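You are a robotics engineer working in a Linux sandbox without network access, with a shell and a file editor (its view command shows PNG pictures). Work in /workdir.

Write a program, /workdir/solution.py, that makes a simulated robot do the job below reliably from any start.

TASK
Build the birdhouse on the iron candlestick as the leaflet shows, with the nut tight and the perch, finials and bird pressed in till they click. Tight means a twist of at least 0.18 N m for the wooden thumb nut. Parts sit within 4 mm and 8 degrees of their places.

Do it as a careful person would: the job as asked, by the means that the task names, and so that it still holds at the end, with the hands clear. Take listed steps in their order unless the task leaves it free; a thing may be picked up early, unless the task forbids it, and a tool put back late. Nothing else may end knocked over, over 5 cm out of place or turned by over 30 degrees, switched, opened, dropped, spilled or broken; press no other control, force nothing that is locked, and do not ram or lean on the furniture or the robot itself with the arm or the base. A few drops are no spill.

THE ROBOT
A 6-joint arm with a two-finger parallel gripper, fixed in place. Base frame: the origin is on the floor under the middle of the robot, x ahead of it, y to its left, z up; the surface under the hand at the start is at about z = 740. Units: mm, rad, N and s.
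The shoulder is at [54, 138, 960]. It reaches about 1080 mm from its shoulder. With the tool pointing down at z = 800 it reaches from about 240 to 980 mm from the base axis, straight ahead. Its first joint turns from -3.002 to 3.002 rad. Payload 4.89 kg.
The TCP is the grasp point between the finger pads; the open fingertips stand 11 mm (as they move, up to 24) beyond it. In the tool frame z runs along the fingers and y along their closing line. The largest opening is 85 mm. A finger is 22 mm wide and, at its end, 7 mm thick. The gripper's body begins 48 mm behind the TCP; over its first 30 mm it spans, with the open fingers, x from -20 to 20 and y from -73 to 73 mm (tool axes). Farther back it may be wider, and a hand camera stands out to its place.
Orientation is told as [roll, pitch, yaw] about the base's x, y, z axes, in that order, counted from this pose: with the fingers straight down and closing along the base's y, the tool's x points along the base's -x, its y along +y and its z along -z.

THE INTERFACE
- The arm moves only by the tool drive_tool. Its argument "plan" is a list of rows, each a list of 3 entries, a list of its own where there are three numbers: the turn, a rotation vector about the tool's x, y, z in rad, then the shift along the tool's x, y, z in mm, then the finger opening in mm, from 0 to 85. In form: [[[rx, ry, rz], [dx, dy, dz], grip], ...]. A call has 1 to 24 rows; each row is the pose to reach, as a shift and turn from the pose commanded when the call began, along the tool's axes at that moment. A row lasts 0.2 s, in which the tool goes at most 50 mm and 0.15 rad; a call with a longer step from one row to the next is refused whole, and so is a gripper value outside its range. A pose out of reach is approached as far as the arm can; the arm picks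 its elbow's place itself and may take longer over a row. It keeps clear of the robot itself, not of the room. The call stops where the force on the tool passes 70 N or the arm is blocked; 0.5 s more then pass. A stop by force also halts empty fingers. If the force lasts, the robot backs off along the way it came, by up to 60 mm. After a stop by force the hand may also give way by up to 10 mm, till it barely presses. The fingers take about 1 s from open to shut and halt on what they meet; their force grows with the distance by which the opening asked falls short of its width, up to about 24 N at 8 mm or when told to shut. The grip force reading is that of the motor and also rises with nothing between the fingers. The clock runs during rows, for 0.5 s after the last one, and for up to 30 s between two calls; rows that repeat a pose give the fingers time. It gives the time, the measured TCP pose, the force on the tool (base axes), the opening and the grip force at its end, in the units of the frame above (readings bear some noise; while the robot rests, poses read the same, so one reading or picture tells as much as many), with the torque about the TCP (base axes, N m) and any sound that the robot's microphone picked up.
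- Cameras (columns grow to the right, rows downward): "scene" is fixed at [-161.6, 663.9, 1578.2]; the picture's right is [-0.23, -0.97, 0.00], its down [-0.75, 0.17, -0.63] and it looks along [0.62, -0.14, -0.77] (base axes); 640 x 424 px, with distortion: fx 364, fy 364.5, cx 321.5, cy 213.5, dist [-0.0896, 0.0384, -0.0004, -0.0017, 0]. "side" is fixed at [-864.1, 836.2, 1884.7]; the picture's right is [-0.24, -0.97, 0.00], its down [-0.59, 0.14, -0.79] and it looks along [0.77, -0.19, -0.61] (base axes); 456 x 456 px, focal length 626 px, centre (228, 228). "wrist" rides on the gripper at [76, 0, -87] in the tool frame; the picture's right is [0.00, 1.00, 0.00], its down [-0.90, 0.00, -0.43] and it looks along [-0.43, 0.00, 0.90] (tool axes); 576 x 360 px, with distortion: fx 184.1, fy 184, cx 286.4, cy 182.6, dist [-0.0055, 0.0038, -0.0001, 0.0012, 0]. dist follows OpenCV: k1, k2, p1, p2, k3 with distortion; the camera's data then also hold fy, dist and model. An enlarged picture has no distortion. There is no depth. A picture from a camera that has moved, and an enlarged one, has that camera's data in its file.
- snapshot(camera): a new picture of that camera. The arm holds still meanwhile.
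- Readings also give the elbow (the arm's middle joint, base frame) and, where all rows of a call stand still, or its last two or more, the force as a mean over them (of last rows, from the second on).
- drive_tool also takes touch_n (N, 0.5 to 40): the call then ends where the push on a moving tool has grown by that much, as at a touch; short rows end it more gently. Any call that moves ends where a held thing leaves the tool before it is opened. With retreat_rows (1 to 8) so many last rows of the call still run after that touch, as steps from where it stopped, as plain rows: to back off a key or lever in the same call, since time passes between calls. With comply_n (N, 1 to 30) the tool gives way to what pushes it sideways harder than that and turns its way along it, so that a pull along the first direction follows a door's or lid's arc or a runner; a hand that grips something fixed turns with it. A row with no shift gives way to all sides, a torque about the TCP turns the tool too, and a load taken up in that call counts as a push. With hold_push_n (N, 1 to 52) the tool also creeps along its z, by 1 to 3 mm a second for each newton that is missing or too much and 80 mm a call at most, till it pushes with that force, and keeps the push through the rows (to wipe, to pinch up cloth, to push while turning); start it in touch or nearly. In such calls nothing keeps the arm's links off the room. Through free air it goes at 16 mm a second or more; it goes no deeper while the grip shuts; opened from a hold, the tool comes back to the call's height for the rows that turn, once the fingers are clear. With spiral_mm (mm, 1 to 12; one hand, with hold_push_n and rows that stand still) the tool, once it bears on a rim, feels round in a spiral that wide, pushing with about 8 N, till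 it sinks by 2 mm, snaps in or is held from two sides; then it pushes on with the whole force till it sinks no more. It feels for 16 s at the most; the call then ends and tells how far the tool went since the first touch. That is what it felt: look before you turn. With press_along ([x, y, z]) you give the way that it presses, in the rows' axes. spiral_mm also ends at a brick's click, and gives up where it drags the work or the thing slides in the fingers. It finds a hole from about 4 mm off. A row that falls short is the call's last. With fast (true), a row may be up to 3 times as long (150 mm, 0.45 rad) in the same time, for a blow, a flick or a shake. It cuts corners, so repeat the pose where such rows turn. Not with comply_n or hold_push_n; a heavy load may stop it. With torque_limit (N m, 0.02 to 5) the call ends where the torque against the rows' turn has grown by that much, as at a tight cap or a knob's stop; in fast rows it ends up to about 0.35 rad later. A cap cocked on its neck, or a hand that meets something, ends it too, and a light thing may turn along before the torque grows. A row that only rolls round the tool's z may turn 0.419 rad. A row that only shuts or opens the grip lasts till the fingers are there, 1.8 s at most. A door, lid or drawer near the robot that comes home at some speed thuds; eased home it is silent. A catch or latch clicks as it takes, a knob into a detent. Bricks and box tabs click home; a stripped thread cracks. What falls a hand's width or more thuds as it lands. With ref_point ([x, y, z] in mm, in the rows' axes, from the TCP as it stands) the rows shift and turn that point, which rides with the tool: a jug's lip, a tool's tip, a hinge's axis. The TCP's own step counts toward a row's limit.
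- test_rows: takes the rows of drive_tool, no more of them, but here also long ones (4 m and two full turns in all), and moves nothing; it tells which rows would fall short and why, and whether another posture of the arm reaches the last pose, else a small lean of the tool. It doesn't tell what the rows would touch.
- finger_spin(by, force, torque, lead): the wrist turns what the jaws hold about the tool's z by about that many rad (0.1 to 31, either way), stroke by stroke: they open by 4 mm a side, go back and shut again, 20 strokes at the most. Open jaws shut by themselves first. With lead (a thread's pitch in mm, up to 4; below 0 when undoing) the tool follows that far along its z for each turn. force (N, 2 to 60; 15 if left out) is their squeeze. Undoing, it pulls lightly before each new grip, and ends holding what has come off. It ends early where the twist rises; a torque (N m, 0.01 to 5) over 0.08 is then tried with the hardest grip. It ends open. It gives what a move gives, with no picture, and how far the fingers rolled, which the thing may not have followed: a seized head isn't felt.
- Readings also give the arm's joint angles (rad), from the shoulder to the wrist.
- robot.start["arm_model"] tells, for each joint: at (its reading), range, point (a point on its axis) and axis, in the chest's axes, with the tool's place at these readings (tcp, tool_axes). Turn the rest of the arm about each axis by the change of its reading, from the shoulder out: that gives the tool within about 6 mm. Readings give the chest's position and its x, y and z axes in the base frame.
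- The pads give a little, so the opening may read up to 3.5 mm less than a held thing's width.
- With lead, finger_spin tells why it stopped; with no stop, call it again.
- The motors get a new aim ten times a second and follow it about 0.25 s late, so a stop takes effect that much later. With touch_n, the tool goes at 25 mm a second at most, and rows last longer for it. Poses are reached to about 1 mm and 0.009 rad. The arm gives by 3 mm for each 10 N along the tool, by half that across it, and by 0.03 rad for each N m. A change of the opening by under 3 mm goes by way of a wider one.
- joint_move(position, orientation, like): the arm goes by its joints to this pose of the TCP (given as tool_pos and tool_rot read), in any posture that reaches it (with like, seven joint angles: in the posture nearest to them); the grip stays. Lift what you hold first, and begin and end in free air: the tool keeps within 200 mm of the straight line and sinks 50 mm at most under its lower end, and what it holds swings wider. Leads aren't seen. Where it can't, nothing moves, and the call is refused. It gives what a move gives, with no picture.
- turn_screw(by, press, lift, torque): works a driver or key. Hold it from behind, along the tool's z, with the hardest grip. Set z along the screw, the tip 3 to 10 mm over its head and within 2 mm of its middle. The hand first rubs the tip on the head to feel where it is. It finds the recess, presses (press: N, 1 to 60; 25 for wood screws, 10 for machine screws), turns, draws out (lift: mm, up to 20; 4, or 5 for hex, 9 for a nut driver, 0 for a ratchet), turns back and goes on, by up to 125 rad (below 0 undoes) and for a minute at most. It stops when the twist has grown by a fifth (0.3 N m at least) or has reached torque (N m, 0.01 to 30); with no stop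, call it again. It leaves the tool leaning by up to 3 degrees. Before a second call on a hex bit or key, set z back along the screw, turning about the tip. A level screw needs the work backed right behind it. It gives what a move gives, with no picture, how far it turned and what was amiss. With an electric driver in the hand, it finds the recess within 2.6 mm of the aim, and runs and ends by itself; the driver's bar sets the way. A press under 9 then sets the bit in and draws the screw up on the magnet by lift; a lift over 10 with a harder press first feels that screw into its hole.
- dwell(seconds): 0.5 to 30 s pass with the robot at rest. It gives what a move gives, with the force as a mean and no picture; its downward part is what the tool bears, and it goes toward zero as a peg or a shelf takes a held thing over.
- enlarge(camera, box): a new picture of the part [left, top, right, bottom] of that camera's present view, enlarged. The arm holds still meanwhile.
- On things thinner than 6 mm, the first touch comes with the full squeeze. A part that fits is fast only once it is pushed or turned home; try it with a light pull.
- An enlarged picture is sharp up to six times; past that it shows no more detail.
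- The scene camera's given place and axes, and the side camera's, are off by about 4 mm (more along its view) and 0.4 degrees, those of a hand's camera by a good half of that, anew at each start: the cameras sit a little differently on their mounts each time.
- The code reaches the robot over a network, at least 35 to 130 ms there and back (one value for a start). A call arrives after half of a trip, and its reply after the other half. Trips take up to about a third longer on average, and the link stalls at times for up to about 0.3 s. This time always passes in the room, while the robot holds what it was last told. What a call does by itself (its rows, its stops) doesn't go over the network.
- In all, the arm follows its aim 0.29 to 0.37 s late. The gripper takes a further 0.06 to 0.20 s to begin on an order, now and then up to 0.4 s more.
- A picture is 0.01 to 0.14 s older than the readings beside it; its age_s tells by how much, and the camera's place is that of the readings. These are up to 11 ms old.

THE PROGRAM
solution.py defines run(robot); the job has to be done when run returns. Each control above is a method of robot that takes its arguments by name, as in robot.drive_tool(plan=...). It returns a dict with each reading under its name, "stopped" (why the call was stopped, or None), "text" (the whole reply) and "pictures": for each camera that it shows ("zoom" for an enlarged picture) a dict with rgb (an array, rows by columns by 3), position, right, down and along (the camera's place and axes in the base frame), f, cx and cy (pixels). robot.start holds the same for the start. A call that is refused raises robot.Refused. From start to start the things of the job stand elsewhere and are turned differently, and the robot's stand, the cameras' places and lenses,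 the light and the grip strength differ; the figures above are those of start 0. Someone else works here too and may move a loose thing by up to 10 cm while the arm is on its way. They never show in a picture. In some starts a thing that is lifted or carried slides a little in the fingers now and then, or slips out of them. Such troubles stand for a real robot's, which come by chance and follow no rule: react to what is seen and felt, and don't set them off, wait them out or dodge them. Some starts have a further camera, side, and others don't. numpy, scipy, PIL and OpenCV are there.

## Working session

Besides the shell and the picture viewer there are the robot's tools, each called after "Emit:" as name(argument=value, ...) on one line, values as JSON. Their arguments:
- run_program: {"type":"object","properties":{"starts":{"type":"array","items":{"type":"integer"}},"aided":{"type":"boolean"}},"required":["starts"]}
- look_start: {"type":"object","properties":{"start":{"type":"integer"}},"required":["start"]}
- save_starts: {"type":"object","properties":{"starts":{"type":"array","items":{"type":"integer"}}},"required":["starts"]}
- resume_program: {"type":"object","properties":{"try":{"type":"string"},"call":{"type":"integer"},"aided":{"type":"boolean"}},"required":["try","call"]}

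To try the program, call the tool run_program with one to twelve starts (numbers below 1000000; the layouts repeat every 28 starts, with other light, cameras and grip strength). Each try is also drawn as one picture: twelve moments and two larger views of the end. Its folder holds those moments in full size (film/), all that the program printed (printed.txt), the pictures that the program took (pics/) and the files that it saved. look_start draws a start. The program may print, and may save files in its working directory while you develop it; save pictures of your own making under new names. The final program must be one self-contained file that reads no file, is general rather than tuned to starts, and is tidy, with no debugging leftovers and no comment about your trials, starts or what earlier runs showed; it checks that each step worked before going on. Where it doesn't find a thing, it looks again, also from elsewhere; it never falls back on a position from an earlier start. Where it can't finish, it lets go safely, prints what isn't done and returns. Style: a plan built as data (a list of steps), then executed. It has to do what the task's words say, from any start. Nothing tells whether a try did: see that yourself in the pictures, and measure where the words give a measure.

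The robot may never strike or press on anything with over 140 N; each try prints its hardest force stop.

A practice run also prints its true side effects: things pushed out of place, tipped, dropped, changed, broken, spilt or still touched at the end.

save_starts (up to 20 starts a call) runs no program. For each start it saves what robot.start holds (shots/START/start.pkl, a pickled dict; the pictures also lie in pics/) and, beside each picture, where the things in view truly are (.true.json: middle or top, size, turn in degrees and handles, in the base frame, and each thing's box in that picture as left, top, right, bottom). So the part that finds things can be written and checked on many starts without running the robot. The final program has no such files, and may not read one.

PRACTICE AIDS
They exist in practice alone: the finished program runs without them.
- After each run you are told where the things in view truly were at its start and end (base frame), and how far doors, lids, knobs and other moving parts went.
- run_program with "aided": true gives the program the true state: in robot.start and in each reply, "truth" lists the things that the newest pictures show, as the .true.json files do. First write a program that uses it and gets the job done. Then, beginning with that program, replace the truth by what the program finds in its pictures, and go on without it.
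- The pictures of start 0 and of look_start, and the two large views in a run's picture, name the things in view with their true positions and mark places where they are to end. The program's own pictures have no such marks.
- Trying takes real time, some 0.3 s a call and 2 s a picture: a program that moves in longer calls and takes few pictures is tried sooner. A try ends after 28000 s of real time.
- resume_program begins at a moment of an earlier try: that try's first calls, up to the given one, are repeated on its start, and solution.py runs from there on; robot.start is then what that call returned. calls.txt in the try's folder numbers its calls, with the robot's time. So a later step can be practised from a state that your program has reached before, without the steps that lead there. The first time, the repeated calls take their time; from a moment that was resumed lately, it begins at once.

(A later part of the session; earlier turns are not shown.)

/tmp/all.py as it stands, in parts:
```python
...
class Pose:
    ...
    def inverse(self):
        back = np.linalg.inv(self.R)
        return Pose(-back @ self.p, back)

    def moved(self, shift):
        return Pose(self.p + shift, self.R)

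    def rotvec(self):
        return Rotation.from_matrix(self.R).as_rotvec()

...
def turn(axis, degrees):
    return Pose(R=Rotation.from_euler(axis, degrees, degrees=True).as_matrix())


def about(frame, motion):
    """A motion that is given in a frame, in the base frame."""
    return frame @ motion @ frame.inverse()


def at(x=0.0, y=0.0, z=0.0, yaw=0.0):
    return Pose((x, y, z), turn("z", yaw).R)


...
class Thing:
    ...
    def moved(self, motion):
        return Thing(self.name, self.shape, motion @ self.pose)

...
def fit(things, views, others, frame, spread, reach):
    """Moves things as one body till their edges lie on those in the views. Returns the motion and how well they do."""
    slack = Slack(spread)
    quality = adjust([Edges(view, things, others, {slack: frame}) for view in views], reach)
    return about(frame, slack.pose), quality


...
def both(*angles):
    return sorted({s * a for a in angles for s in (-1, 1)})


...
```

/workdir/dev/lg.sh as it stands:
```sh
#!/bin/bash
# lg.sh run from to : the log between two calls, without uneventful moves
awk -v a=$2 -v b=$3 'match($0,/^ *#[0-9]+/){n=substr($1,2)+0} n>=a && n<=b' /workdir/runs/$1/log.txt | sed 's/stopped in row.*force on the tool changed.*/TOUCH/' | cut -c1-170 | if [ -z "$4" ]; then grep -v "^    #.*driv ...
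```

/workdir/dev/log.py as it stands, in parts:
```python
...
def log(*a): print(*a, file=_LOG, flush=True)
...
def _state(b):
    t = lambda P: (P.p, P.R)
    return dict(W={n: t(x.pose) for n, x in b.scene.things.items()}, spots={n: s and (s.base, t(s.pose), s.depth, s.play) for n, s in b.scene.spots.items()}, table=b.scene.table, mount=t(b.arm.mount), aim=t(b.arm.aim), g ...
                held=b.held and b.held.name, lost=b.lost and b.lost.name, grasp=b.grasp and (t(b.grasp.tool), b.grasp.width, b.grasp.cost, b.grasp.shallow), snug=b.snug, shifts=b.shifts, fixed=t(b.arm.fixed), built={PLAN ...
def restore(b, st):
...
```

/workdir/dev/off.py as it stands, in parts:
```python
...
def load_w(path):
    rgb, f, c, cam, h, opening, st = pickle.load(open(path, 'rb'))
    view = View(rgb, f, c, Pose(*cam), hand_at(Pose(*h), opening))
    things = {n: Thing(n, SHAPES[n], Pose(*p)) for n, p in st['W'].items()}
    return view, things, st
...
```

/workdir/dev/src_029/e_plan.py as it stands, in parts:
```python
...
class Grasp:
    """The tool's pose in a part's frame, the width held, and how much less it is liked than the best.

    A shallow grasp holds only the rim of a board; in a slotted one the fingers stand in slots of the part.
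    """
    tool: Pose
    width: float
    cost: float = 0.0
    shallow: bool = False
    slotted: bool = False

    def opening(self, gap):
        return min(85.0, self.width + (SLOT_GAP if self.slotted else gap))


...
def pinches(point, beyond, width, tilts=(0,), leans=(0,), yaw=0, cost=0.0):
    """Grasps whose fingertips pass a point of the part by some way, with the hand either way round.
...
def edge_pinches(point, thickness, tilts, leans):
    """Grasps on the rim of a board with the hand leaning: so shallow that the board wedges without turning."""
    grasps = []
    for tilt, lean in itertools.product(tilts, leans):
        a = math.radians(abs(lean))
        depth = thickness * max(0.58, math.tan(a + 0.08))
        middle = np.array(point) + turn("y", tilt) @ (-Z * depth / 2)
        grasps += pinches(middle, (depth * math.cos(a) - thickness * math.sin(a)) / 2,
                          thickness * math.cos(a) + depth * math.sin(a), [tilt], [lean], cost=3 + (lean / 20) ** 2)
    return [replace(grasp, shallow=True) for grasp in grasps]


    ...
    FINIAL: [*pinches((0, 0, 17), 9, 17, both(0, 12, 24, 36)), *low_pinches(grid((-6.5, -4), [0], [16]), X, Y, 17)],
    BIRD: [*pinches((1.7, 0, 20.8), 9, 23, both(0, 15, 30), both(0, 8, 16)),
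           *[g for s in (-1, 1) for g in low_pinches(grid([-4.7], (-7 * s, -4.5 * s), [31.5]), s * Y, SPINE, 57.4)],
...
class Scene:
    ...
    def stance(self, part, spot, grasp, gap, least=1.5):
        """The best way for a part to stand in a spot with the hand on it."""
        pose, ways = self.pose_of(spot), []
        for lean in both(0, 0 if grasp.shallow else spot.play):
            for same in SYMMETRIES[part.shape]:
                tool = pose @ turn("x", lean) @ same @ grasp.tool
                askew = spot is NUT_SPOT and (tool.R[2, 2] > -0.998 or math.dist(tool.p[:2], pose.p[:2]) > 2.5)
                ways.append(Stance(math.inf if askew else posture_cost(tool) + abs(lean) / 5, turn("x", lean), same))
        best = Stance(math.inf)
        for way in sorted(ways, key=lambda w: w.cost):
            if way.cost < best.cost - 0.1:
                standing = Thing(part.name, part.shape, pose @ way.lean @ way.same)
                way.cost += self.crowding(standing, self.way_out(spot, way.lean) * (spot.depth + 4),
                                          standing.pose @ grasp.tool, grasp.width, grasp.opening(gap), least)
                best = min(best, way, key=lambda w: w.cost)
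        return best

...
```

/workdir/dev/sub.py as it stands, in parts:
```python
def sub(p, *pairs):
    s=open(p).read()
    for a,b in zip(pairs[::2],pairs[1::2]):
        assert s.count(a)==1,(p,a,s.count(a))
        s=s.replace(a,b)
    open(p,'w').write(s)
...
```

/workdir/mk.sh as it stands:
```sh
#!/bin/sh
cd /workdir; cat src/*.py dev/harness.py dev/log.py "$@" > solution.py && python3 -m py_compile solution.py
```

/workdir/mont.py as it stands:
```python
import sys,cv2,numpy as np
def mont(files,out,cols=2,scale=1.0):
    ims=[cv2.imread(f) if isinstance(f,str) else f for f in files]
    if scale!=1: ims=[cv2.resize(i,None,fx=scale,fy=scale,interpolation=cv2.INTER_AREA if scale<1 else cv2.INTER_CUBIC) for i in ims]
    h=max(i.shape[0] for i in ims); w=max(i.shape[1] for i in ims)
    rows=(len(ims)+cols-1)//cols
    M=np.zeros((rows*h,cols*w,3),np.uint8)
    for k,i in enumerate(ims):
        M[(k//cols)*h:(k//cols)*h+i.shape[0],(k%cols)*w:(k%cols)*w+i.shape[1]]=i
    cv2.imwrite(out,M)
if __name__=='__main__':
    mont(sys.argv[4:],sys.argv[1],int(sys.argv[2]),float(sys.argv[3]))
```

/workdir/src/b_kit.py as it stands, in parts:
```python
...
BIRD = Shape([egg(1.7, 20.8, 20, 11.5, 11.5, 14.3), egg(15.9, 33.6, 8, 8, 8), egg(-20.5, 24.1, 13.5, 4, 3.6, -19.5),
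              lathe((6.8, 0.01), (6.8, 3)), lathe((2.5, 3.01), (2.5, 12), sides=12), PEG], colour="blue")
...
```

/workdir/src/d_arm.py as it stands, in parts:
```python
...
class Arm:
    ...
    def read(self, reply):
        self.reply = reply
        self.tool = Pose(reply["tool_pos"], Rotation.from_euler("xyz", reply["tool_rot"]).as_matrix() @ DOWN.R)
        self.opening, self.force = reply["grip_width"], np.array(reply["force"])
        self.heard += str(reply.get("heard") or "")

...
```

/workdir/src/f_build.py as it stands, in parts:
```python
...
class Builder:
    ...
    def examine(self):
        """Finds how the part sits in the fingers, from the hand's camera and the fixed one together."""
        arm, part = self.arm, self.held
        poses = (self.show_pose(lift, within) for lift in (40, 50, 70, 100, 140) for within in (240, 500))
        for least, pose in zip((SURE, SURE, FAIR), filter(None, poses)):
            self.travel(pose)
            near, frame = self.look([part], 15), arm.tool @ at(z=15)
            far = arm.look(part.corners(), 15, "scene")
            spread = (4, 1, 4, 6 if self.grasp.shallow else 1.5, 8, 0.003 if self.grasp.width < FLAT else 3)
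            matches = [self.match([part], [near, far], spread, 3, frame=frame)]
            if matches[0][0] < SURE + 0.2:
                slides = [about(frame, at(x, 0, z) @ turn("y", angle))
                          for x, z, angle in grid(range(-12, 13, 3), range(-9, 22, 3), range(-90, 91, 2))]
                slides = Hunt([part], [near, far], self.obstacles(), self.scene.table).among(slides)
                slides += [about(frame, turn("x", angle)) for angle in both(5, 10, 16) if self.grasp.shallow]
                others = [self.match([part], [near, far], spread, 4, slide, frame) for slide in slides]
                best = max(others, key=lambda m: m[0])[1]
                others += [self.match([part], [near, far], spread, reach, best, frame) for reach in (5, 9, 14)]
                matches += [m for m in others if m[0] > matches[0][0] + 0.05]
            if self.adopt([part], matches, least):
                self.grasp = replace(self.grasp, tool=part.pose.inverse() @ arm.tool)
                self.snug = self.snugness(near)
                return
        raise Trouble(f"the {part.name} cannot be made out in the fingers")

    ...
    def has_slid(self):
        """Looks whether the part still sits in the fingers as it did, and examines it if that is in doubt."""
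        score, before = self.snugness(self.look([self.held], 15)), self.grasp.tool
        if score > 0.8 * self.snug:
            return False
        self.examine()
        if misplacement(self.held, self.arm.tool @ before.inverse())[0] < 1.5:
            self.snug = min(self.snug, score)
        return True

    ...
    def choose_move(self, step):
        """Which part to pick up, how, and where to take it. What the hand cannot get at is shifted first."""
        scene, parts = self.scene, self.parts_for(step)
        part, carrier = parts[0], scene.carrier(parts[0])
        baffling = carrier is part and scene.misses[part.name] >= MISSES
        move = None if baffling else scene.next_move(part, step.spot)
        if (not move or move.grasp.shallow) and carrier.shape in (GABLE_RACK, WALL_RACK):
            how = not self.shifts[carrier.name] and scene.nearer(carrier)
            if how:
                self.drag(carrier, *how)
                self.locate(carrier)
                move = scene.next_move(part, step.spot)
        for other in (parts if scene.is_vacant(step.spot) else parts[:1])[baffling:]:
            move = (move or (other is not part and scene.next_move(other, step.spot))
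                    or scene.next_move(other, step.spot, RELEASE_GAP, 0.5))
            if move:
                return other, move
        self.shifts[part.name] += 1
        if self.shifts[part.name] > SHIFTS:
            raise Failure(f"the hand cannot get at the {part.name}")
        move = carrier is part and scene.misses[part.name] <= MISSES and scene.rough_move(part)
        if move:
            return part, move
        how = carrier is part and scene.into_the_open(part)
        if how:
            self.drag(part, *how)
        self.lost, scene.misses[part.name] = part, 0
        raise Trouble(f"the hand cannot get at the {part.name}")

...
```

```bash
cd /workdir; ls runs/029_start66/v14[3-9]* runs/029_start66/v15[0-8]* runs/029_start68/v06[5-9]*; python3 mont.py /tmp/m.png 3 0.6 runs/029_start66/v14[2-8]* runs/029_start66/v15[2378]* runs/029_start68/v066*; dev/lg.sh 029_start66 742 805 all | cut -c1-170
```

```text
runs/029_start66/v143_examine_bird_FAIL.jpg
runs/029_start66/v144_examine_bird_FAIL.jpg
runs/029_start66/v145_examine_bird_FAIL.jpg
runs/029_start66/v146_examine_bird_FAIL.jpg
runs/029_start66/v147_examine_bird.jpg
runs/029_start66/v148_examine_bird.jpg
runs/029_start66/v149_locate_candlestick.jpg
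runs/029_start66/v150_refine_candlestick.jpg
runs/029_start66/v151_refine_roof.jpg
runs/029_start66/v152_examine_bird.jpg
runs/029_start66/v153_examine_bird.jpg
runs/029_start66/v154_locate_candlestick.jpg
runs/029_start66/v155_refine_candlestick.jpg
runs/029_start66/v156_refine_roof.jpg
runs/029_start66/v157_examine_bird.jpg
runs/029_start66/v158_examine_bird.jpg
runs/029_start68/v065_pick_picket_4.jpg
runs/029_start68/v066_examine_picket_4.jpg
runs/029_start68/v067_examine_picket_4.jpg
runs/029_start68/v068_locate_candlestick.jpg
runs/029_start68/v069_examine_picket_4.jpg
    #743 t1318.9 drive 8  p[270.6, 742.5, 1071.6] F[-0.1, 0.5, 0.6] w39.5   
    #744 t1321.4 drive 9  p[267.6, 742.3, 864.3] F[1.2, -0.2, -0.2] w39.5   
  v141 locate tray ok 0.66 0.66 | 0.3 -0.7 0.1 / 0.0 0.0 0.0
    #747 t1324.0 drive 3  p[268.6, 740.5, 818.4] F[0.1, 0.8, 0.2] w39.5   
    #748 t1325.7 drive 5 {'touch_n': 6} p[270.6, 740.6, 798.5] F[1.1, 0.4, 0.2] w39.5   
  v142 pick bird ok 0.68 | -0.3 0.2 0.1 / -0.0 -0.5 0.1
    #751 t1327.8 drive 1  p[269.4, 740.6, 798.2] F[0.5, 0.0, -0.6] w39.5   
    #752 t1329.3 drive 1  p[269.4, 740.6, 798.4] F[0.0, 0.4, 1.5] w22.8   
    #753 t1331.1 drive 5  p[270.3, 739.9, 820.3] F[0.9, 0.2, 0.4] w22.8   
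    #754 t1332.2 drive 2  p[269.3, 740.4, 861.3] F[-0.3, 0.5, -0.6] w22.8   
    #755 t1334.2 drive 6  p[346.9, 673.4, 861.7] F[0.3, -0.1, 0.6] w22.8   
  v144 examine bird FAIL 0.51 | 0.0 0.0 0.0 / 0.0 -0.0 0.0
    #759 t1339.2 drive 2  p[346.7, 673.2, 900.4] F[-0.5, -0.7, -0.4] w22.8   
    #760 t1340.2 drive 1  p[346.8, 673.5, 901.3] F[-0.4, -0.6, -0.5] w22.8   
  v146 examine bird FAIL 0.52 | 0.0 0.0 0.0 / 0.0 -0.0 0.0
    #764 t1345.3 drive 2  p[346.8, 674.3, 951.3] F[0.3, -0.5, 0.1] w22.8   
    #765 t1346.2 drive 1  p[346.8, 674.3, 951.1] F[-0.2, 0.5, 0.2] w22.8   
  v148 examine bird ok 0.54 | 1.1 -0.0 0.9 / 0.0 -3.6 0.1
  snug 0.51 of 0.84
    #769 t1353.0 drive 10  p[439.2, 665.0, 949.8] F[0.4, 0.0, 0.0] w22.8   
    #770 t1355.2 drive 7  p[437.8, 663.9, 1109.8] F[-0.3, 1.0, -1.2] w22.8   
    #771 t1359.5 drive 18  p[606.4, 615.0, 1109.2] F[0.0, -0.8, -0.1] w22.8   
    #772 t1360.7 drive 2  p[607.0, 614.7, 1079.1] F[0.0, 0.4, 0.6] w22.8   
  v149 locate candlestick ok 0.65 0.65 | 0.2 -0.5 -0.2 / 0.0 0.1 -0.1
    #775 t1363.5 drive 1  p[605.8, 614.5, 1079.5] F[-0.5, 1.7, 0.0] w22.8   
    #776 t1364.7 drive 2  p[607.1, 612.9, 1035.3] F[0.0, -0.1, 0.4] w22.8   
  snug 0.46 of 0.51
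  v150 refine candlestick ok 0.69 | -0.3 0.3 0.0 / 0.0 0.1 0.0
  v151 refine roof ok 0.82 | 0.1 -0.1 0.0 / -0.1 -0.0 -0.0
  lined up for roof
    #783 t1370.0 drive 2  p[606.7, 614.6, 1026.5] F[-0.2, 0.2, -0.5] w22.8   
    #784 t1372.4 drive 12 {'touch_n': 5} p[606.7, 614.3, 1021.4] F[-0.3, 0.1, 0.6] w22.8 TOUCH
    #785 t1374.0 drive 8 {'touch_n': 5} p[606.5, 614.2, 1021.3] F[-0.2, -0.9, 0.7] w22.8 TOUCH
    #786 t1374.9 drive 1  p[606.7, 613.4, 1027.1] F[0.1, 0.5, -0.5] w22.8   
    #787 t1375.9 drive 1  p[608.2, 613.8, 1026.3] F[-1.5, -0.5, -0.1] w22.8   
    #788 t1378.4 drive 12 {'touch_n': 5} p[607.0, 614.6, 1021.2] F[0.0, 0.6, 0.9] w22.8 TOUCH
    #789 t1379.8 drive 8 {'touch_n': 5} p[607.4, 614.5, 1021.2] F[-0.4, 0.6, 1.3] w22.8 TOUCH
    #790 t1380.8 drive 1  p[607.6, 614.4, 1027.1] F[-0.6, 0.0, 0.2] w22.8   
    #791 t1381.7 drive 1  p[605.1, 614.2, 1026.5] F[-0.7, 0.6, 0.3] w22.8   
    #792 t1384.1 drive 12 {'touch_n': 5} p[605.0, 613.8, 1020.9] F[-0.3, 0.5, 0.9] w22.8 TOUCH
    #793 t1385.9 drive 8 {'touch_n': 5} p[605.3, 613.7, 1020.9] F[0.1, 0.2, 0.6] w22.8 TOUCH
    #794 t1386.8 drive 1  p[605.5, 613.7, 1025.8] F[-0.9, -0.4, -0.2] w22.8   
    #795 t1387.8 drive 1  p[607.0, 612.3, 1026.0] F[-0.8, 0.0, 0.6] w22.8   
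    #796 t1390.3 drive 12 {'touch_n': 5} p[605.9, 613.2, 1021.0] F[-0.4, -0.4, 1.3] w22.8 TOUCH
    #797 t1392.0 drive 8 {'touch_n': 5} p[605.8, 613.2, 1021.0] F[0.2, -0.5, 1.2] w22.8 TOUCH
    #798 t1393.0 drive 1  p[606.9, 613.1, 1027.0] F[-0.8, 1.2, 0.6] w22.8   
    #799 t1394.0 drive 1  p[606.8, 615.2, 1027.2] F[0.3, 0.3, -0.9] w22.8   
    #800 t1396.5 drive 13 {'touch_n': 5} p[606.5, 615.0, 1021.1] F[0.8, 0.4, 1.0] w22.8 TOUCH
    #801 t1397.9 drive 8 {'touch_n': 5} p[606.4, 615.5, 1021.3] F[0.0, 1.4, 0.8] w22.8 TOUCH
    #802 t1398.8 drive 1  p[606.4, 616.0, 1026.3] F[-0.7, -0.5, 0.3] w22.8   
    #803 t1399.8 drive 1  p[606.5, 616.0, 1035.9] F[-0.1, -1.0, 0.4] w22.8   
  !! set Trouble the bird does not go in
    #804 t1401.1 drive 2  p[605.5, 616.1, 1075.2] F[0.2, -0.2, -0.3] w22.8   
    #805 t1405.3 drive 17  p[588.0, 596.6, 1073.1] F[0.1, -0.4, 0.5] w22.8   
```

View /tmp/m.png

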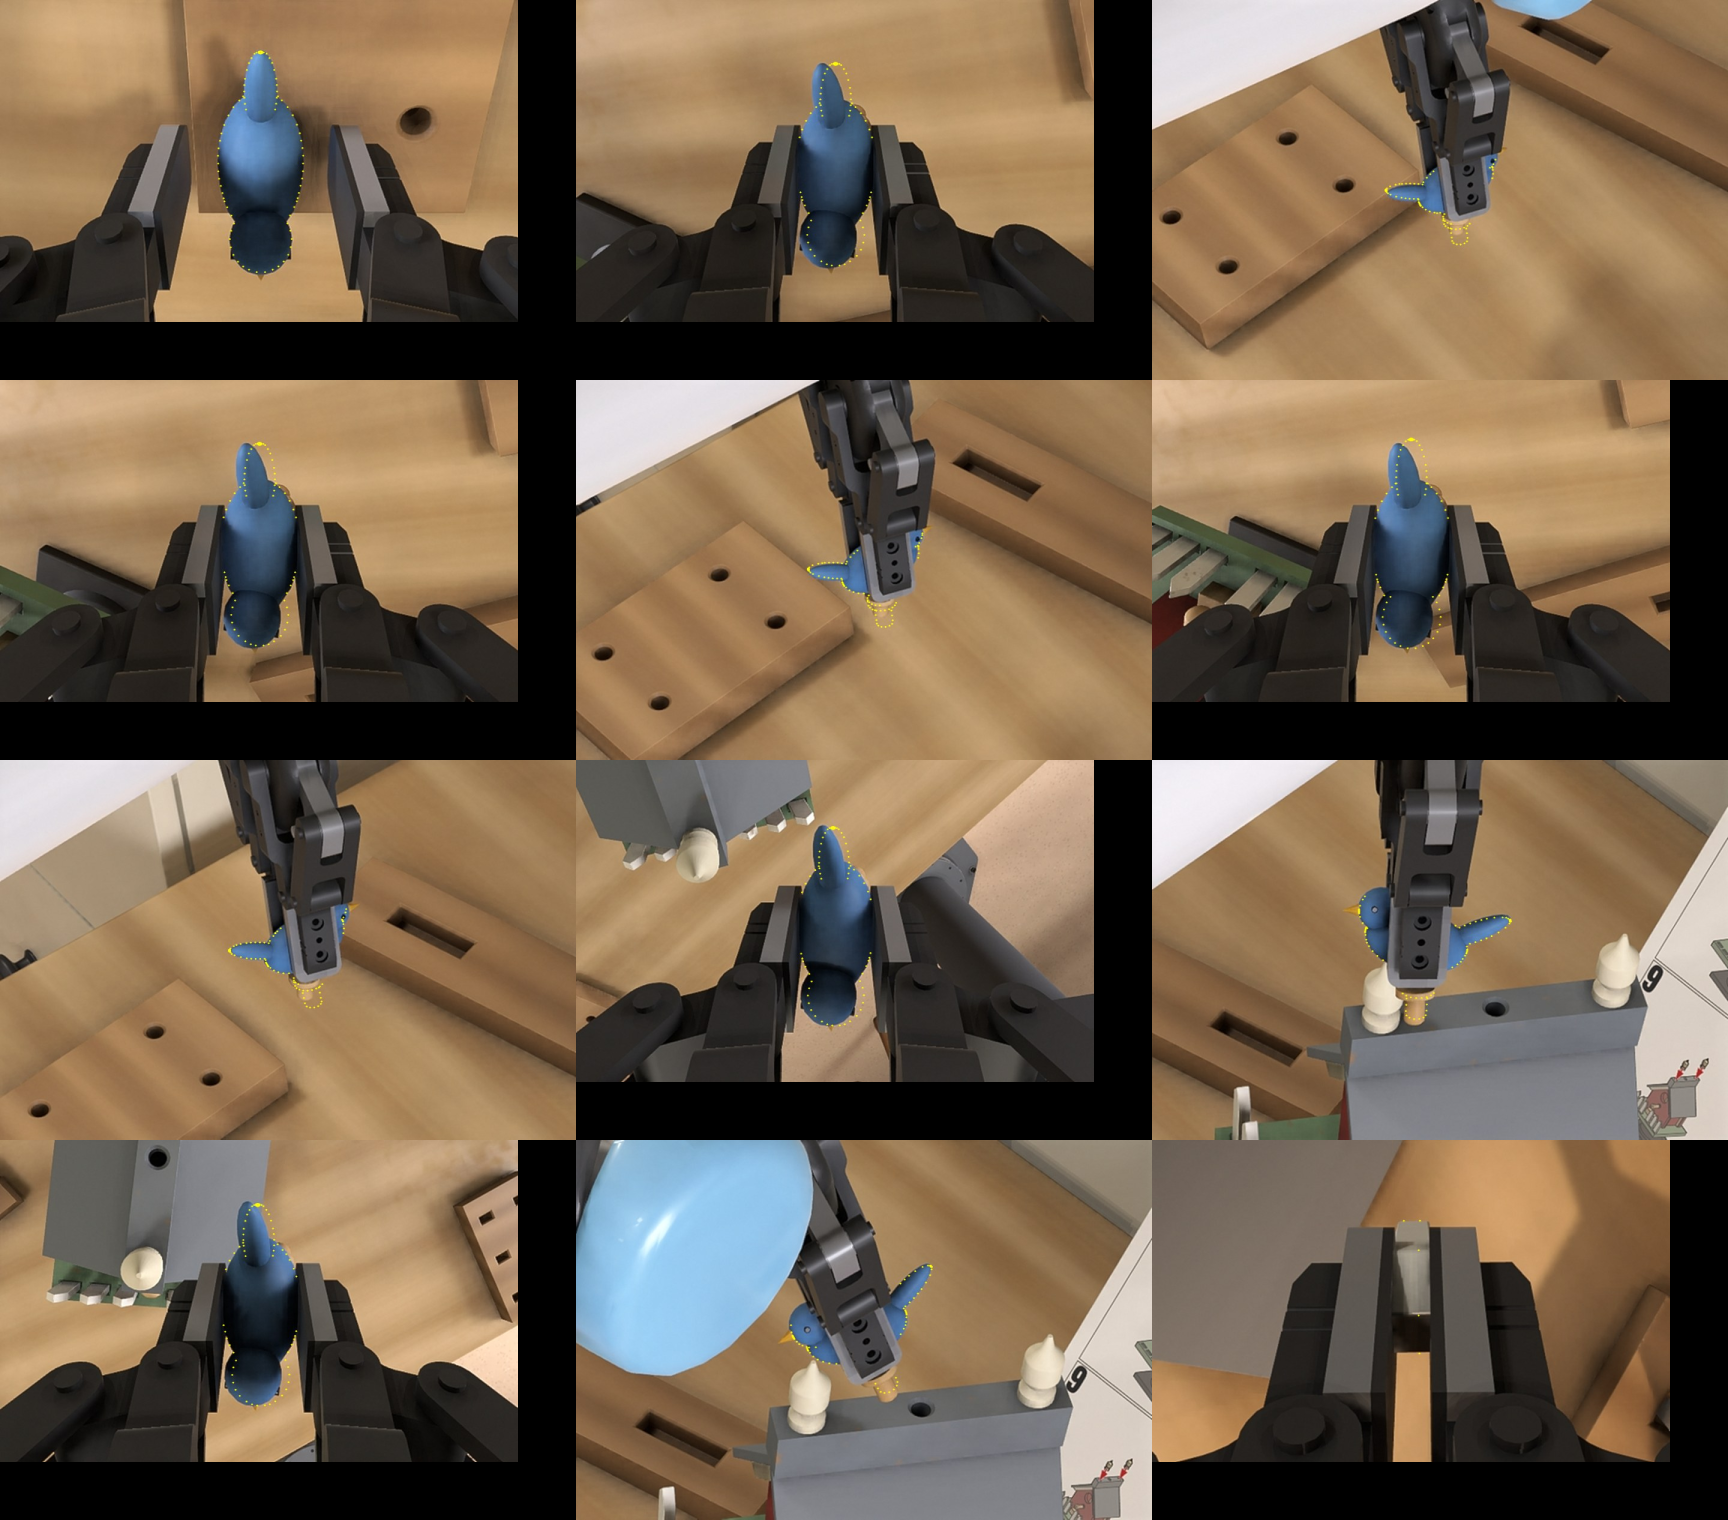

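```bash
cd /workdir; cat dev/c4.py dev/off.py; ls runs/029_start66/s0[789]*.pkl runs/029_start66/s1*.pkl
```

```text
exec(open('/workdir/dev/off.py').read())
import re,os
rows=collections.defaultdict(list)
for d in sorted(glob.glob('runs/028_*/')):
    for p in sorted(glob.glob(d+'s0*.pkl'))[1:]:
        n=int(p[-8:-4])
        if n>520 and '56' in d: continue
        if not os.path.exists(d+f'w{n-1:04d}.pkl'): continue
        far,things,st=load_w(p); near,_,_=load_w(d+f'w{n-1:04d}.pkl')
        if not st["held"] or st["grasp"][1]>13: continue
        part=things[st['held']]; others=[t for t in things.values() if t is not part]
        tool=near.hand.pose; frame=tool@at(z=15)
        rel=tool.inverse()@part.pose
        if min(abs(abs(rel.R[1]).max()-1),1)>1e-6: continue   # only first looks after a pick
        out=[]
        for spread in (4,1,4,1.5,8,3),(4,1,4,1.5,8,.003):
            m,q=fit([part],[near,far],others,frame,spread,3)
            e=frame.inverse()@m@frame
            out+= [q,*e.p,*np.degrees(e.rotvec())]
        rows[part.name.split()[0] if 'gable' not in part.name else 'gable'].append(out)
        if out[0]-out[7]>0.12 or part.shape is WALL: print(d[5:-1],n,part.name,np.round(out[:7],2),np.round(out[7:],2))
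for k,a in rows.items():
    a=np.array(a); print(k,len(a),'free',np.percentile(a[:,0],[5,25,50]),'tied',np.percentile(a[:,7],[5,25,50]))
import glob,sys,pickle
sys.path.insert(0,'/workdir')
for f in sorted(glob.glob('/workdir/src/*.py'))+['/workdir/dev/harness.py']: exec(compile(open(f).read(),f,'exec'))
from mont import mont
def load(path):
    D=pickle.load(open(path,'rb'))
    return {k:[View(r,f,c,Pose(*cam),hand_at(Pose(*h),85)) for r,f,c,cam,h in vs] for k,vs in D.items()}
def old(p):
    T=Pose(*p['tool']); return View(p['rgb'],p['f'],(p['cx']-.5,p['cy']-.5),T@CAMERA_MOUNT,hand_at(T,p['w']))

class _B: pass
SHAPES = {n: s for g in GROUPS for n, s, p in g}
def load_w(path):
    rgb, f, c, cam, h, opening, st = pickle.load(open(path, 'rb'))
    view = View(rgb, f, c, Pose(*cam), hand_at(Pose(*h), opening))
    things = {n: Thing(n, SHAPES[n], Pose(*p)) for n, p in st['W'].items()}
    return view, things, st
def scene_of(st):
    sc = Scene(st['table']); sc.things = {n: Thing(n, SHAPES[n], Pose(*p)) for n, p in st['W'].items()}
    sc.spots = {n: s and Spot(s[0], Pose(*s[1]), *s[2:]) for n, s in st['spots'].items()}
    sc.area = st['area']
    return sc
runs/029_start66/s0720.pkl
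runs/029_start66/s0758.pkl
runs/029_start66/s0763.pkl
runs/029_start66/s0768.pkl
runs/029_start66/s0810.pkl
runs/029_start66/s0852.pkl
runs/029_start66/s0962.pkl
runs/029_start66/s1021.pkl
runs/029_start66/s1054.pkl
```

```bash
cd /workdir; cat > dev/c6.py <<'EOF'
exec(open('/workdir/dev/off.py').read())
import re,os
for d in sorted(glob.glob('runs/02[89]_*/')):
    for p in sorted(glob.glob(d+'s*[0-9].pkl'))[1:]:
        if 'step' in p: continue
        n=int(p[-8:-4])
        if n<500 or not os.path.exists(d+f'w{n-1:04d}.pkl'): continue
        far,things,st=load_w(p)
        if st["held"]!='bird': continue
        near,_,_=load_w(d+f'w{n-1:04d}.pkl')
        part=things[st['held']]; others=[t for t in things.values() if t is not part]
        tool=near.hand.pose; frame=tool@at(z=15)
        out=[]
        for spread,starts in ((4,1,4,1.5,8,3),[0]),((4,1,4,6,8,3),[0]),((4,1,4,6,8,3),both(5,10,16)):
            res=[]
            for a in starts:
                s=about(frame,turn('x',a))
                m,q=fit([part.moved(s)],[near,far],others,s@frame,spread,3 if not a else 4)
                e=frame.inverse()@m@s@frame
                res.append([q,*e.p,*np.degrees(e.rotvec())])
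            out.append(np.round(max(res),2))
        print(d[5:-1],n,'w%.0f'%st['grasp'][1],*[('%.2f'%o[0])+str(o[1:].round(1)) for o in out])
EOF
python3 dev/c6.py
```

```text
028_start30 620 w23 0.80[ 0.2  0.1 -0.7  0.1 -0.8 -0.3] 0.80[ 0.1  0.  -0.7  0.1 -0.8 -0.3] 0.84[ 0.1  0.  -0.7  0.4 -0.9 -0.3]
028_start31 799 w23 0.94[-0.4 -0.  -0.2 -0.2 -0.7  0.2] 0.94[-0.4  0.  -0.2 -0.5 -0.8  0.1] 0.91[-0.2  0.  -0.2  0.1 -0.1  0.1]
028_start32 622 w23 0.90[-0.   0.  -0.5  0.3 -1.1  0. ] 0.90[-0.  -0.  -0.5  0.5 -1.1  0.1] 0.91[ 0.  -0.  -0.4  0.7 -0.8  0.1]
028_start32 637 w23 0.62[-0.4  0.6 -0.4  0.6  0.7 -0.1] 0.73[ 0.1 -0.  -0.9  4.4  1.   0.7] 0.72[ 0.2 -0.1 -0.9  4.8  0.9  0.8]
028_start33 670 w23 0.90[ 0.3 -0.1 -0.2 -0.  -0.   0.2] 0.90[ 0.3 -0.1 -0.2 -0.1 -0.   0.2] 0.88[ 0.3 -0.1 -0.2 -0.3 -0.   0.2]
028_start35 662 w23 0.85[-0.5  0.  -0.3 -0.  -0.5 -0.2] 0.85[-0.5  0.  -0.3 -0.1 -0.5 -0.2] 0.85[-0.5  0.  -0.3 -0.2 -0.5 -0.2]
028_start38 683 w23 0.86[ 0.   0.2  0.   0.  -0.6  0.3] 0.89[ 0.   0.2  0.  -0.2 -0.7  0.2] 0.87[ 0.1  0.4 -0.1 -1.4 -1.2 -0.1]
028_start39 776 w23 0.91[-0.4 -0.  -0.   0.3 -0.8  0.1] 0.92[-0.4 -0.1 -0.   0.6 -0.9  0.2] 0.93[-0.4 -0.1 -0.   0.7 -0.6  0.2]
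028_start40 836 w23 0.81[ 0.1  0.  -0.6  0.2 -0.5 -0.1] 0.81[ 0.2  0.  -0.6  0.3 -0.4 -0.1] 0.78[ 0.2 -0.  -0.6  0.5 -0.2 -0. ]
028_start41 657 w23 0.82[ 0.6  0.1 -0.6  0.1 -0.2 -0.1] 0.82[ 0.6  0.  -0.6  0.2 -0.2 -0.1] 0.83[ 0.6  0.1 -0.6  0.  -0.1 -0.2]
029_start57 805 w23 0.85[-0.1  0.   0.1 -0.2 -0.9 -0.1] 0.87[-0.1  0.1  0.1 -0.4 -0.9 -0.1] 0.87[-0.1  0.2 -0.  -1.3 -1.1 -0.3]
029_start57 820 w23 0.39[ 1.6 -0.6 -0.2 -0.4  1.5 -0.6] 0.73[ 3.  -0.  -0.8 -8.4  0.2 -1.1] 0.76[ 3.1  0.  -1.  -8.8  0.7 -1.2]
029_start58 867 w23 0.78[ 0.5  0.  -0.7 -0.4 -1.   0.3] 0.78[ 0.5  0.  -0.7 -0.6 -1.   0.2] 0.78[ 0.6  0.  -0.8 -0.6 -1.   0.2]
029_start58 882 w23 0.84[ 0.5 -0.5 -1.1 -1.2 -0.3 -0.3] 0.89[ 0.4 -0.1 -1.  -3.7 -0.2 -0.6] 0.90[ 0.4 -0.1 -1.  -3.8 -0.1 -0.7]
029_start59 637 w23 0.79[ 0.3  0.  -0.8  0.1 -0.3  0.3] 0.80[ 0.3  0.  -0.7  0.1 -0.4  0.3] 0.82[ 0.2  0.  -0.9  1.3 -1.5  0.1]
029_start60 638 w23 0.85[-0.2  0.  -0.1 -0.  -1.2  0.3] 0.85[-0.2  0.  -0.1 -0.  -1.2  0.3] 0.88[-0.3  0.   0.   0.3 -0.9  0.3]
029_start61 790 w23 0.81[-0.2 -0.  -0.5 -0.4 -0.7  0. ] 0.81[-0.2  0.  -0.5 -0.6 -0.7 -0. ] 0.85[-0.3  0.1 -0.4 -1.4 -1.  -0.1]
029_start62 732 w23 0.72[ 0.   0.  -0.3 -0.1 -0.3  0.1] 0.70[ 0.   0.1 -0.3 -0.3 -0.4  0. ] 0.74[ 0.1 -0.  -0.3  0.4 -0.3  0.1]
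029_start63 634 w23 0.89[ 0.2 -0.  -0.6  0.1 -0.8  0. ] 0.89[ 0.2 -0.  -0.6  0.1 -0.8  0. ] 0.91[-0.  -0.1 -0.4  0.4 -1.   0.1]
029_start64 659 w23 0.88[-0.5 -0.   0.  -0.2 -0.9 -0. ] 0.88[-0.5 -0.  -0.  -0.2 -0.9 -0.1] 0.88[-0.5  0.  -0.1 -0.5 -1.1 -0.2]
029_start65 631 w23 0.86[ 0.   0.  -0.4 -0.4 -1.2 -0.2] 0.87[ 0.   0.1 -0.4 -0.6 -1.2 -0.3] 0.88[-0.1  0.1 -0.3 -0.3 -1.5 -0.3]
029_start66 758 w23 0.51[ 0.  -0.  -0.8 -0.2 -3.5 -0.1] 0.66[ 0.2 -0.2 -1.  -8.1 -2.8 -0.2] 0.85[  0.1  -0.   -0.8 -12.1  -0.9  -2.9]
029_start66 763 w23 0.52[ 0.3 -0.  -0.9 -0.1 -3.  -0.2] 0.63[ 0.6 -0.1 -1.1 -7.3 -3.2  0.8] 0.84[  0.3  -0.   -0.9 -12.3  -0.4  -2.8]
029_start66 768 w23 0.54[ 0.2 -0.  -1.  -0.  -3.6 -0.1] 0.64[ 0.7 -0.1 -1.2 -6.3 -2.5 -0.9] 0.83[  0.4  -0.   -0.9 -12.3  -0.3  -2.8]
029_start66 810 w23 0.58[-0.3 -0.1  0.3 -0.1  3.8 -0.6] 0.62[-0.2  0.2  0.4 -6.8  4.1 -0.8] 0.82[ -0.6   0.1   0.4 -11.4   2.2  -3. ]
029_start66 852 w23 0.60[ 0.5  0.1 -0.6 -0.1  1.3 -0.1] 0.78[ 0.2 -0.  -0.3 -9.6 -0.7 -1.1] 0.86[  0.3   0.2  -0.4 -11.2  -1.   -1.6]
029_start66 962 w57 0.73[-0.1 -0.3 -0.2 -0.4 -0.9  0.8] 0.73[-0.1 -0.3 -0.2 -0.6 -1.2  0.9] 0.78[ 0.2 -0.6  0.2 -1.6 -2.9  1.8]
029_start66 1021 w57 0.83[ 0.6 -0.1 -0.2 -0.2 -4.9  0.9] 0.81[ 0.6 -0.2 -0.3 -0.8 -4.5  0.6] 0.82[ 0.6  0.  -0.3  0.4 -5.1  1.2]
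029_start66 1054 w23 0.81[ 0.   0.1 -0.1  0.2 -0.5  0.6] 0.82[ 0.   0.1 -0.1  0.4 -0.5  0.6] 0.80[ 0.2 -0.1 -0.4  1.5 -1.3  0.9]
029_start67 782 w23 0.95[-0.4 -0.   0.4  0.  -0.7  0. ] 0.95[-0.4 -0.   0.4  0.  -0.7  0. ] 0.91[-0.3 -0.1  0.5  0.5 -0.3  0.1]
029_start68 927 w23 0.84[-0.2 -0.1 -0.2  0.  -0.5 -0.3] 0.84[-0.2 -0.1 -0.2  0.  -0.5 -0.3] 0.85[-0.2 -0.2 -0.3  1.1 -0.7 -0.2]
```

```bash
cd /workdir; cat > /tmp/ed.py <<'EOF'
exec(open('dev/sub.py').read())
sub('src/e_plan.py', '''    A shallow grasp holds only the rim of a board; in a slotted one the fingers stand in slots of the part.
''', '''    In a tippy grasp, on the rim of a board or on a round body, the part can lean towards either pad. In a slotted
    one the fingers stand in slots of the part.
''', '''    shallow: bool = False''', '''    tippy: bool = False''',
'''    return [replace(grasp, shallow=True) for grasp in grasps]''', '''    return [replace(grasp, tippy=True) for grasp in grasps]''',
'''0 if grasp.shallow else spot.play''', '''0 if grasp.tippy else spot.play''',
'''    BIRD: [*pinches((1.7, 0, 20.8), 9, 23, both(0, 15, 30), both(0, 8, 16)),''',
'''    BIRD: [*[replace(g, tippy=True) for g in pinches((1.7, 0, 20.8), 9, 23, both(0, 15, 30), both(0, 8, 16))],''')
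sub('src/f_build.py', '6 if self.grasp.shallow else 1.5', '6 if self.grasp.tippy else 1.5', 'both(5, 10, 16) if self.grasp.shallow]', 'both(5, 10, 16) if self.grasp.tippy]',
 'move.grasp.shallow', 'move.grasp.tippy', 'if score > 0.8 * self.snug:', 'if score >= 0.8 * self.snug:')
sub('dev/log.py', 'b.grasp.shallow', 'b.grasp.tippy')
EOF
python3 /tmp/ed.py; grep -n shallow src/*.py; dev/lg.sh 029_start57 590 660 | cut -c1-150 | head -70
```

```text
src/e_plan.py:81:    """Grasps on the rim of a board with the hand leaning: so shallow that the board wedges without turning."""
  v117 locate candlestick ok 0.65 0.65 | 0.4 -0.1 -0.2 / 0.0 -0.0 -0.0
  snug 0.97 of 0.96
  v118 refine candlestick ok 0.66 | -0.1 0.1 -0.1 / -0.0 0.1 0.0
  lined up for floor
    #601 t1102.0 drive 17 {'touch_n': 5} p[538.0, 561.7, 869.6] F[-0.7, 0.4, 0.9] w5.9 TOUCH
    #602 t1103.5 drive 7 {'touch_n': 5} p[538.0, 561.7, 869.6] F[-0.4, 0.4, 0.5] w5.9 TOUCH
    #605 t1107.8 drive 17 {'touch_n': 5} p[538.7, 561.6, 875.5] F[-2.9, 0.8, -0.3] w5.9 TOUCH
    #606 t1110.2 drive 12 {'touch_n': 5} p[538.6, 561.6, 869.5] F[-1.6, 0.2, 1.0] w5.9 TOUCH
    #607 t1112.0 drive 7 {'touch_n': 8} p[538.6, 561.6, 869.5] F[-1.1, -1.0, 1.6] w5.9 TOUCH
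    #610 t1116.2 drive 17 {'touch_n': 5} p[537.2, 562.4, 876.3] F[-0.1, 0.6, 1.3] w5.9 TOUCH
    #611 t1117.8 drive 13 {'touch_n': 5} p[536.9, 562.4, 876.3] F[1.6, 0.4, 0.4] w5.9 TOUCH
    #614 t1122.0 drive 17 {'touch_n': 5} p[538.0, 560.6, 876.1] F[-0.3, 1.9, 0.9] w5.9 TOUCH
    #615 t1123.5 drive 13 {'touch_n': 5} p[538.0, 560.6, 876.1] F[0.0, 0.8, 1.3] w5.9 TOUCH
    #618 t1127.6 drive 17 {'touch_n': 5} p[537.6, 561.7, 875.3] F[1.5, -1.0, -1.0] w5.9 TOUCH
    #619 t1129.0 drive 12 {'touch_n': 5} p[537.4, 562.1, 876.2] F[0.7, -0.1, -0.2] w5.9 TOUCH
  !! set Trouble the picket 3 does not go in
  v120 examine picket 3 ok 0.95 | 0.2 -0.0 -1.4 / -0.1 0.7 0.0
  snug 0.99 of 0.96
  v121 locate candlestick ok 0.63 0.63 | 0.1 -0.2 0.1 / 0.0 -0.1 0.2
  snug 0.96 of 0.99
  v122 refine candlestick ok 0.64 | 0.0 -0.1 0.0 / -0.1 0.1 0.1
  lined up for floor
    #638 t1149.8 drive 16 {'touch_n': 5} p[537.9, 561.9, 869.2] F[-0.3, 0.9, 1.2] w5.9 TOUCH
  left 0.2 0.6 1.2 / 0.3 -0.1 -0.2
  v123 check picket 3 ok 0.95 0.95 | 0.1 0.4 0.0 / -0.3 -0.2 0.1
  check True 0.6 0.3
STEP 12 call 642
PICK picket 6 -> floor cost 1.0 off 0 lean -0 w6 play 0 real 2000
  v124 locate picket rack ok 0.64 0.64 | -0.2 -0.1 -0.1 / 0.0 0.0 -0.0
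    #648 t1162.8 drive 5 {'touch_n': 6} p[793.3, 259.5, 800.1] F[-0.1, 0.1, -0.2] w22.0   
  v125 pick picket 6 ok 0.96 | -0.2 -0.2 -0.0 / -0.1 -0.1 0.1
  v127 examine picket 6 ok 0.79 | 0.3 -0.0 2.7 / -0.0 -1.6 0.0
  snug 0.88 of 0.99
```

```bash
cd /workdir; for s in 57 58 59 60 61 62 63 64 65 66 67 68; do echo "== $s"; grep -E 'FAIL' runs/029_start$s/log.txt | cut -c1-110 | head -8; grep -E ' inspect ' runs/029_start$s/log.txt | awk '{printf "%s ", $0 ~ /FAIL/ ? "FAIL" : ""; for(i=3;i<=NF;i++) if ($i=="ok") printf "%s:%s ", $3, $(i+1)} END {print ""}'; grep -c snap runs/029_start$s/log.txt; grep -E 'finge' runs/029_start$s/log.txt | cut -c1-220 | tail -2; done
```

```text
== 57
  v24 refine candlestick FAIL 0.50 | 0.0 0.0 0.0 / -0.0 -0.0 -0.0
  v52 refine candlestick FAIL 0.49 | 0.0 0.0 0.0 / 0.0 -0.0 -0.0
 candlestick:0.67  floor:0.59  perch:0.61  picket:0.79  picket:0.90  picket:0.80  picket:0.82  picket:0.89  picket:0.80  roof:0.72  finial:0.69  finial:0.63  bird:0.76 
4
    #91 t283.2 finge 0 {'by': 31, 'force': 15, 'torque': 0.25, 'lead': 1.25} p[611.2, 649.4, 853.2] F[0.1, -0.3, -0.5] w49.1   
    #92 t311.5 finge 0 {'by': 31, 'force': 15, 'torque': 0.25, 'lead': 1.25} p[611.2, 649.7, 853.1] F[0.3, 0.2, -0.2] w49.1 the twist at the wrist rose to the torque asked for  
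== 58
  v79 settle wall 2 FAIL  | 0.0 0.0 0.0 / 0.0 -0.0 0.0
 candlestick:0.65  floor:0.64  perch:0.61  picket:0.86  picket:0.89  picket:0.86  picket:0.85  picket:0.90  picket:0.71  roof:0.74  finial:0.70  finial:0.69  bird:0.78 
4
    #189 t441.8 finge 0 {'by': 31, 'force': 15, 'torque': 0.25, 'lead': 1.25} p[632.8, 569.1, 856.3] F[0.6, 0.5, -0.4] w49.4   
    #190 t477.4 finge 0 {'by': 31, 'force': 15, 'torque': 0.25, 'lead': 1.25} p[633.0, 569.1, 856.5] F[0.3, 0.5, -0.6] w49.4 the twist at the wrist rose to the torque asked for  
== 59
 candlestick:0.77  floor:0.60  perch:0.61  picket:0.90  picket:0.89  picket:0.90  picket:0.89  picket:0.90  picket:0.79  roof:0.80  finial:0.73  finial:0.66  bird:0.77 
4
    #92 t275.5 finge 0 {'by': 31, 'force': 15, 'torque': 0.25, 'lead': 1.25} p[469.1, 622.8, 853.3] F[-0.4, -0.3, 1.1] w50.4   
    #93 t313.0 finge 0 {'by': 31, 'force': 15, 'torque': 0.25, 'lead': 1.25} p[469.2, 623.6, 853.5] F[0.0, -0.1, 0.7] w50.4 the twist at the wrist rose to the torque asked for  
== 60
 candlestick:0.71  floor:0.63  perch:0.62  picket:0.76  picket:0.88  picket:0.75  picket:0.81  picket:0.74  picket:0.77  roof:0.73  finial:0.70  finial:0.68  bird:0.79 
4
    #91 t280.0 finge 0 {'by': 31, 'force': 15, 'torque': 0.25, 'lead': 1.25} p[542.6, 616.7, 856.6] F[-0.1, -0.1, 1.2] w50.9   
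    #92 t317.5 finge 0 {'by': 31, 'force': 15, 'torque': 0.25, 'lead': 1.25} p[542.6, 617.1, 856.4] F[0.7, -0.6, 0.4] w50.9 the twist at the wrist rose to the torque asked for  
== 61
 candlestick:0.57  floor:0.55  perch:0.52  picket:0.88  picket:0.86  picket:0.84  picket:0.80  picket:0.76  picket:0.74  roof:0.73  finial:0.67  finial:0.65  bird:0.77 
4
    #98 t310.8 finge 0 {'by': 31, 'force': 15, 'torque': 0.25, 'lead': 1.25} p[474.1, 668.4, 858.3] F[-0.1, 0.2, 0.3] w49.3   
    #99 t347.9 finge 0 {'by': 31, 'force': 15, 'torque': 0.25, 'lead': 1.25} p[475.4, 668.4, 858.4] F[-0.5, -0.5, 0.9] w49.5 the twist at the wrist rose to the torque asked for  
== 62
  v42 settle wall 1 FAIL  | 0.0 0.0 0.0 / -0.0 0.0 0.0
  v48 pick wall 1 FAIL 0.32 | 0.0 0.0 0.0 / 0.0 -0.0 0.0
  v66 refine candlestick FAIL 0.47 | 0.0 0.0 0.0 / -0.0 0.0 0.0
 candlestick:0.56  floor:0.56  perch:0.55  picket:0.74  picket:0.76  picket:0.79  picket:0.80  picket:0.78  picket:0.81  roof:0.63  finial:0.71  finial:0.65  bird:0.66 
4
    #100 t286.4 finge 0 {'by': 31, 'force': 15, 'torque': 0.25, 'lead': 1.25} p[576.9, 506.4, 852.5] F[0.5, 0.8, -0.5] w50.4   
    #101 t321.9 finge 0 {'by': 31, 'force': 15, 'torque': 0.25, 'lead': 1.25} p[577.1, 506.8, 852.0] F[-0.7, -0.5, 0.5] w50.4 the twist at the wrist rose to the torque asked for  
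== 63
 candlestick:0.71  floor:0.61  perch:0.62  picket:0.75  picket:0.82  picket:0.75  picket:0.74  picket:0.76  picket:0.70  roof:0.76  finial:0.77  finial:0.71  bird:0.75 
4
    #90 t273.0 finge 0 {'by': 31, 'force': 15, 'torque': 0.25, 'lead': 1.25} p[432.4, 549.1, 855.3] F[0.6, 0.3, -0.5] w49.0   
    #91 t308.9 finge 0 {'by': 31, 'force': 15, 'torque': 0.25, 'lead': 1.25} p[432.8, 549.8, 854.6] F[-0.3, 0.3, -0.7] w50.2 the twist at the wrist rose to the torque asked for  
== 64
 candlestick:0.70  floor:0.59  perch:0.59  picket:0.81  picket:0.81  picket:0.78  picket:0.74  picket:0.74  picket:0.65  roof:0.69  finial:0.64  finial:0.65  bird:0.73 
4
    #86 t280.9 finge 0 {'by': 31, 'force': 15, 'torque': 0.25, 'lead': 1.25} p[619.2, 684.7, 854.0] F[0.2, -0.6, -0.6] w51.0   
    #87 t318.9 finge 0 {'by': 31, 'force': 15, 'torque': 0.25, 'lead': 1.25} p[618.7, 683.6, 853.1] F[0.0, -0.2, -0.5] w50.4 the twist at the wrist rose to the torque asked for  
== 65
 candlestick:0.53  floor:0.42  perch:0.57  picket:0.81  picket:0.78  picket:0.83  picket:0.85  picket:0.79  picket:0.89  roof:0.72  finial:0.76  finial:0.68  bird:0.82 
4
    #96 t291.7 finge 0 {'by': 31, 'force': 15, 'torque': 0.25, 'lead': 1.25} p[527.5, 718.0, 855.3] F[0.6, -0.5, -0.2] w50.7   
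    #97 t327.4 finge 0 {'by': 31, 'force': 15, 'torque': 0.25, 'lead': 1.25} p[527.7, 718.5, 855.1] F[-0.3, 0.4, -0.6] w49.8 the twist at the wrist rose to the torque asked for  
== 66
  v32 locate gable rack FAIL 0.37 0.36 | 0.0 0.0 0.0 / 0.0 0.0 0.0
  v33 locate gable rack FAIL 0.37 0.36 | 0.0 0.0 0.0 / 0.0 0.0 0.0
  v60 refine candlestick FAIL 0.50 | 0.0 0.0 0.0 / -0.0 0.0 0.0
  v144 examine bird FAIL 0.51 | 0.0 0.0 0.0 / 0.0 -0.0 0.0
  v146 examine bird FAIL 0.52 | 0.0 0.0 0.0 / 0.0 -0.0 0.0
  v166 settle bird FAIL  | 0.0 0.0 0.0 / 0.0 -0.0 -0.0
  v176 pin_down bird FAIL  | 0.0 0.0 0.0 / 0.0 -0.0 -0.0
 candlestick:0.74  floor:0.60  perch:0.61  picket:0.83  picket:0.83  picket:0.82  picket:0.82  picket:0.88  picket:0.78  roof:0.79  finial:0.68  finial:0.67  bird:0.80 
4
    #146 t392.1 finge 0 {'by': 31, 'force': 15, 'torque': 0.25, 'lead': 1.25} p[605.7, 618.4, 854.8] F[-0.5, 0.0, 0.2] w50.8   
    #147 t429.2 finge 0 {'by': 31, 'force': 15, 'torque': 0.25, 'lead': 1.25} p[605.5, 618.0, 854.6] F[-0.6, 0.4, 0.5] w51.1 the twist at the wrist rose to the torque asked for  
== 67
  v57 refine candlestick FAIL 0.49 | 0.0 0.0 0.0 / 0.0 -0.0 -0.0
  v114 settle picket 1 FAIL  | 0.0 0.0 0.0 / -0.0 -0.0 0.0
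 candlestick:0.61  floor:0.58  perch:0.55  picket:0.92  picket:0.84  picket:0.87  picket:0.85  picket:0.81  picket:0.79  roof:0.77  finial:0.64  finial:0.66  bird:0.72 
4
    #161 t372.4 finge 0 {'by': 31, 'force': 15, 'torque': 0.25, 'lead': 1.25} p[542.6, 590.4, 855.0] F[0.4, 0.2, -0.1] w50.4   
    #162 t406.8 finge 0 {'by': 31, 'force': 15, 'torque': 0.25, 'lead': 1.25} p[542.3, 589.9, 854.8] F[-0.5, 0.0, -0.2] w50.4 the twist at the wrist rose to the torque asked for  
== 68
 candlestick:0.68  floor:0.59  perch:0.54  picket:0.69  picket:0.73  picket:0.64  picket:0.79  picket:0.82  picket:0.76  roof:0.70  finial:0.67  finial:0.67  bird:0.83 
4
    #88 t281.6 finge 0 {'by': 31, 'force': 15, 'torque': 0.25, 'lead': 1.25} p[566.4, 631.8, 855.7] F[0.2, -0.3, 0.4] w50.6   
    #89 t318.5 finge 0 {'by': 31, 'force': 15, 'torque': 0.25, 'lead': 1.25} p[566.2, 632.3, 854.9] F[0.6, 0.6, 0.4] w50.6 the twist at the wrist rose to the torque asked for  
```

```bash
cd /workdir; grep -l -E 'crack' runs/02[89]_*/log.txt; grep -c thud runs/029_*/log.txt | tr '\n' ' '; ./mk.sh; cp -r src dev/src_030
```

```text
runs/029_start57/log.txt:1 runs/029_start58/log.txt:2 runs/029_start59/log.txt:0 runs/029_start60/log.txt:0 runs/029_start61/log.txt:1 runs/029_start62/log.txt:0 runs/029_start63/log.txt:0 runs/029_start64/log.txt:0 runs/029_start65/log.txt:0 runs/029_start66/log.txt:1 runs/029_start67/log.txt:0 runs/029_start68/log.txt:0 
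```

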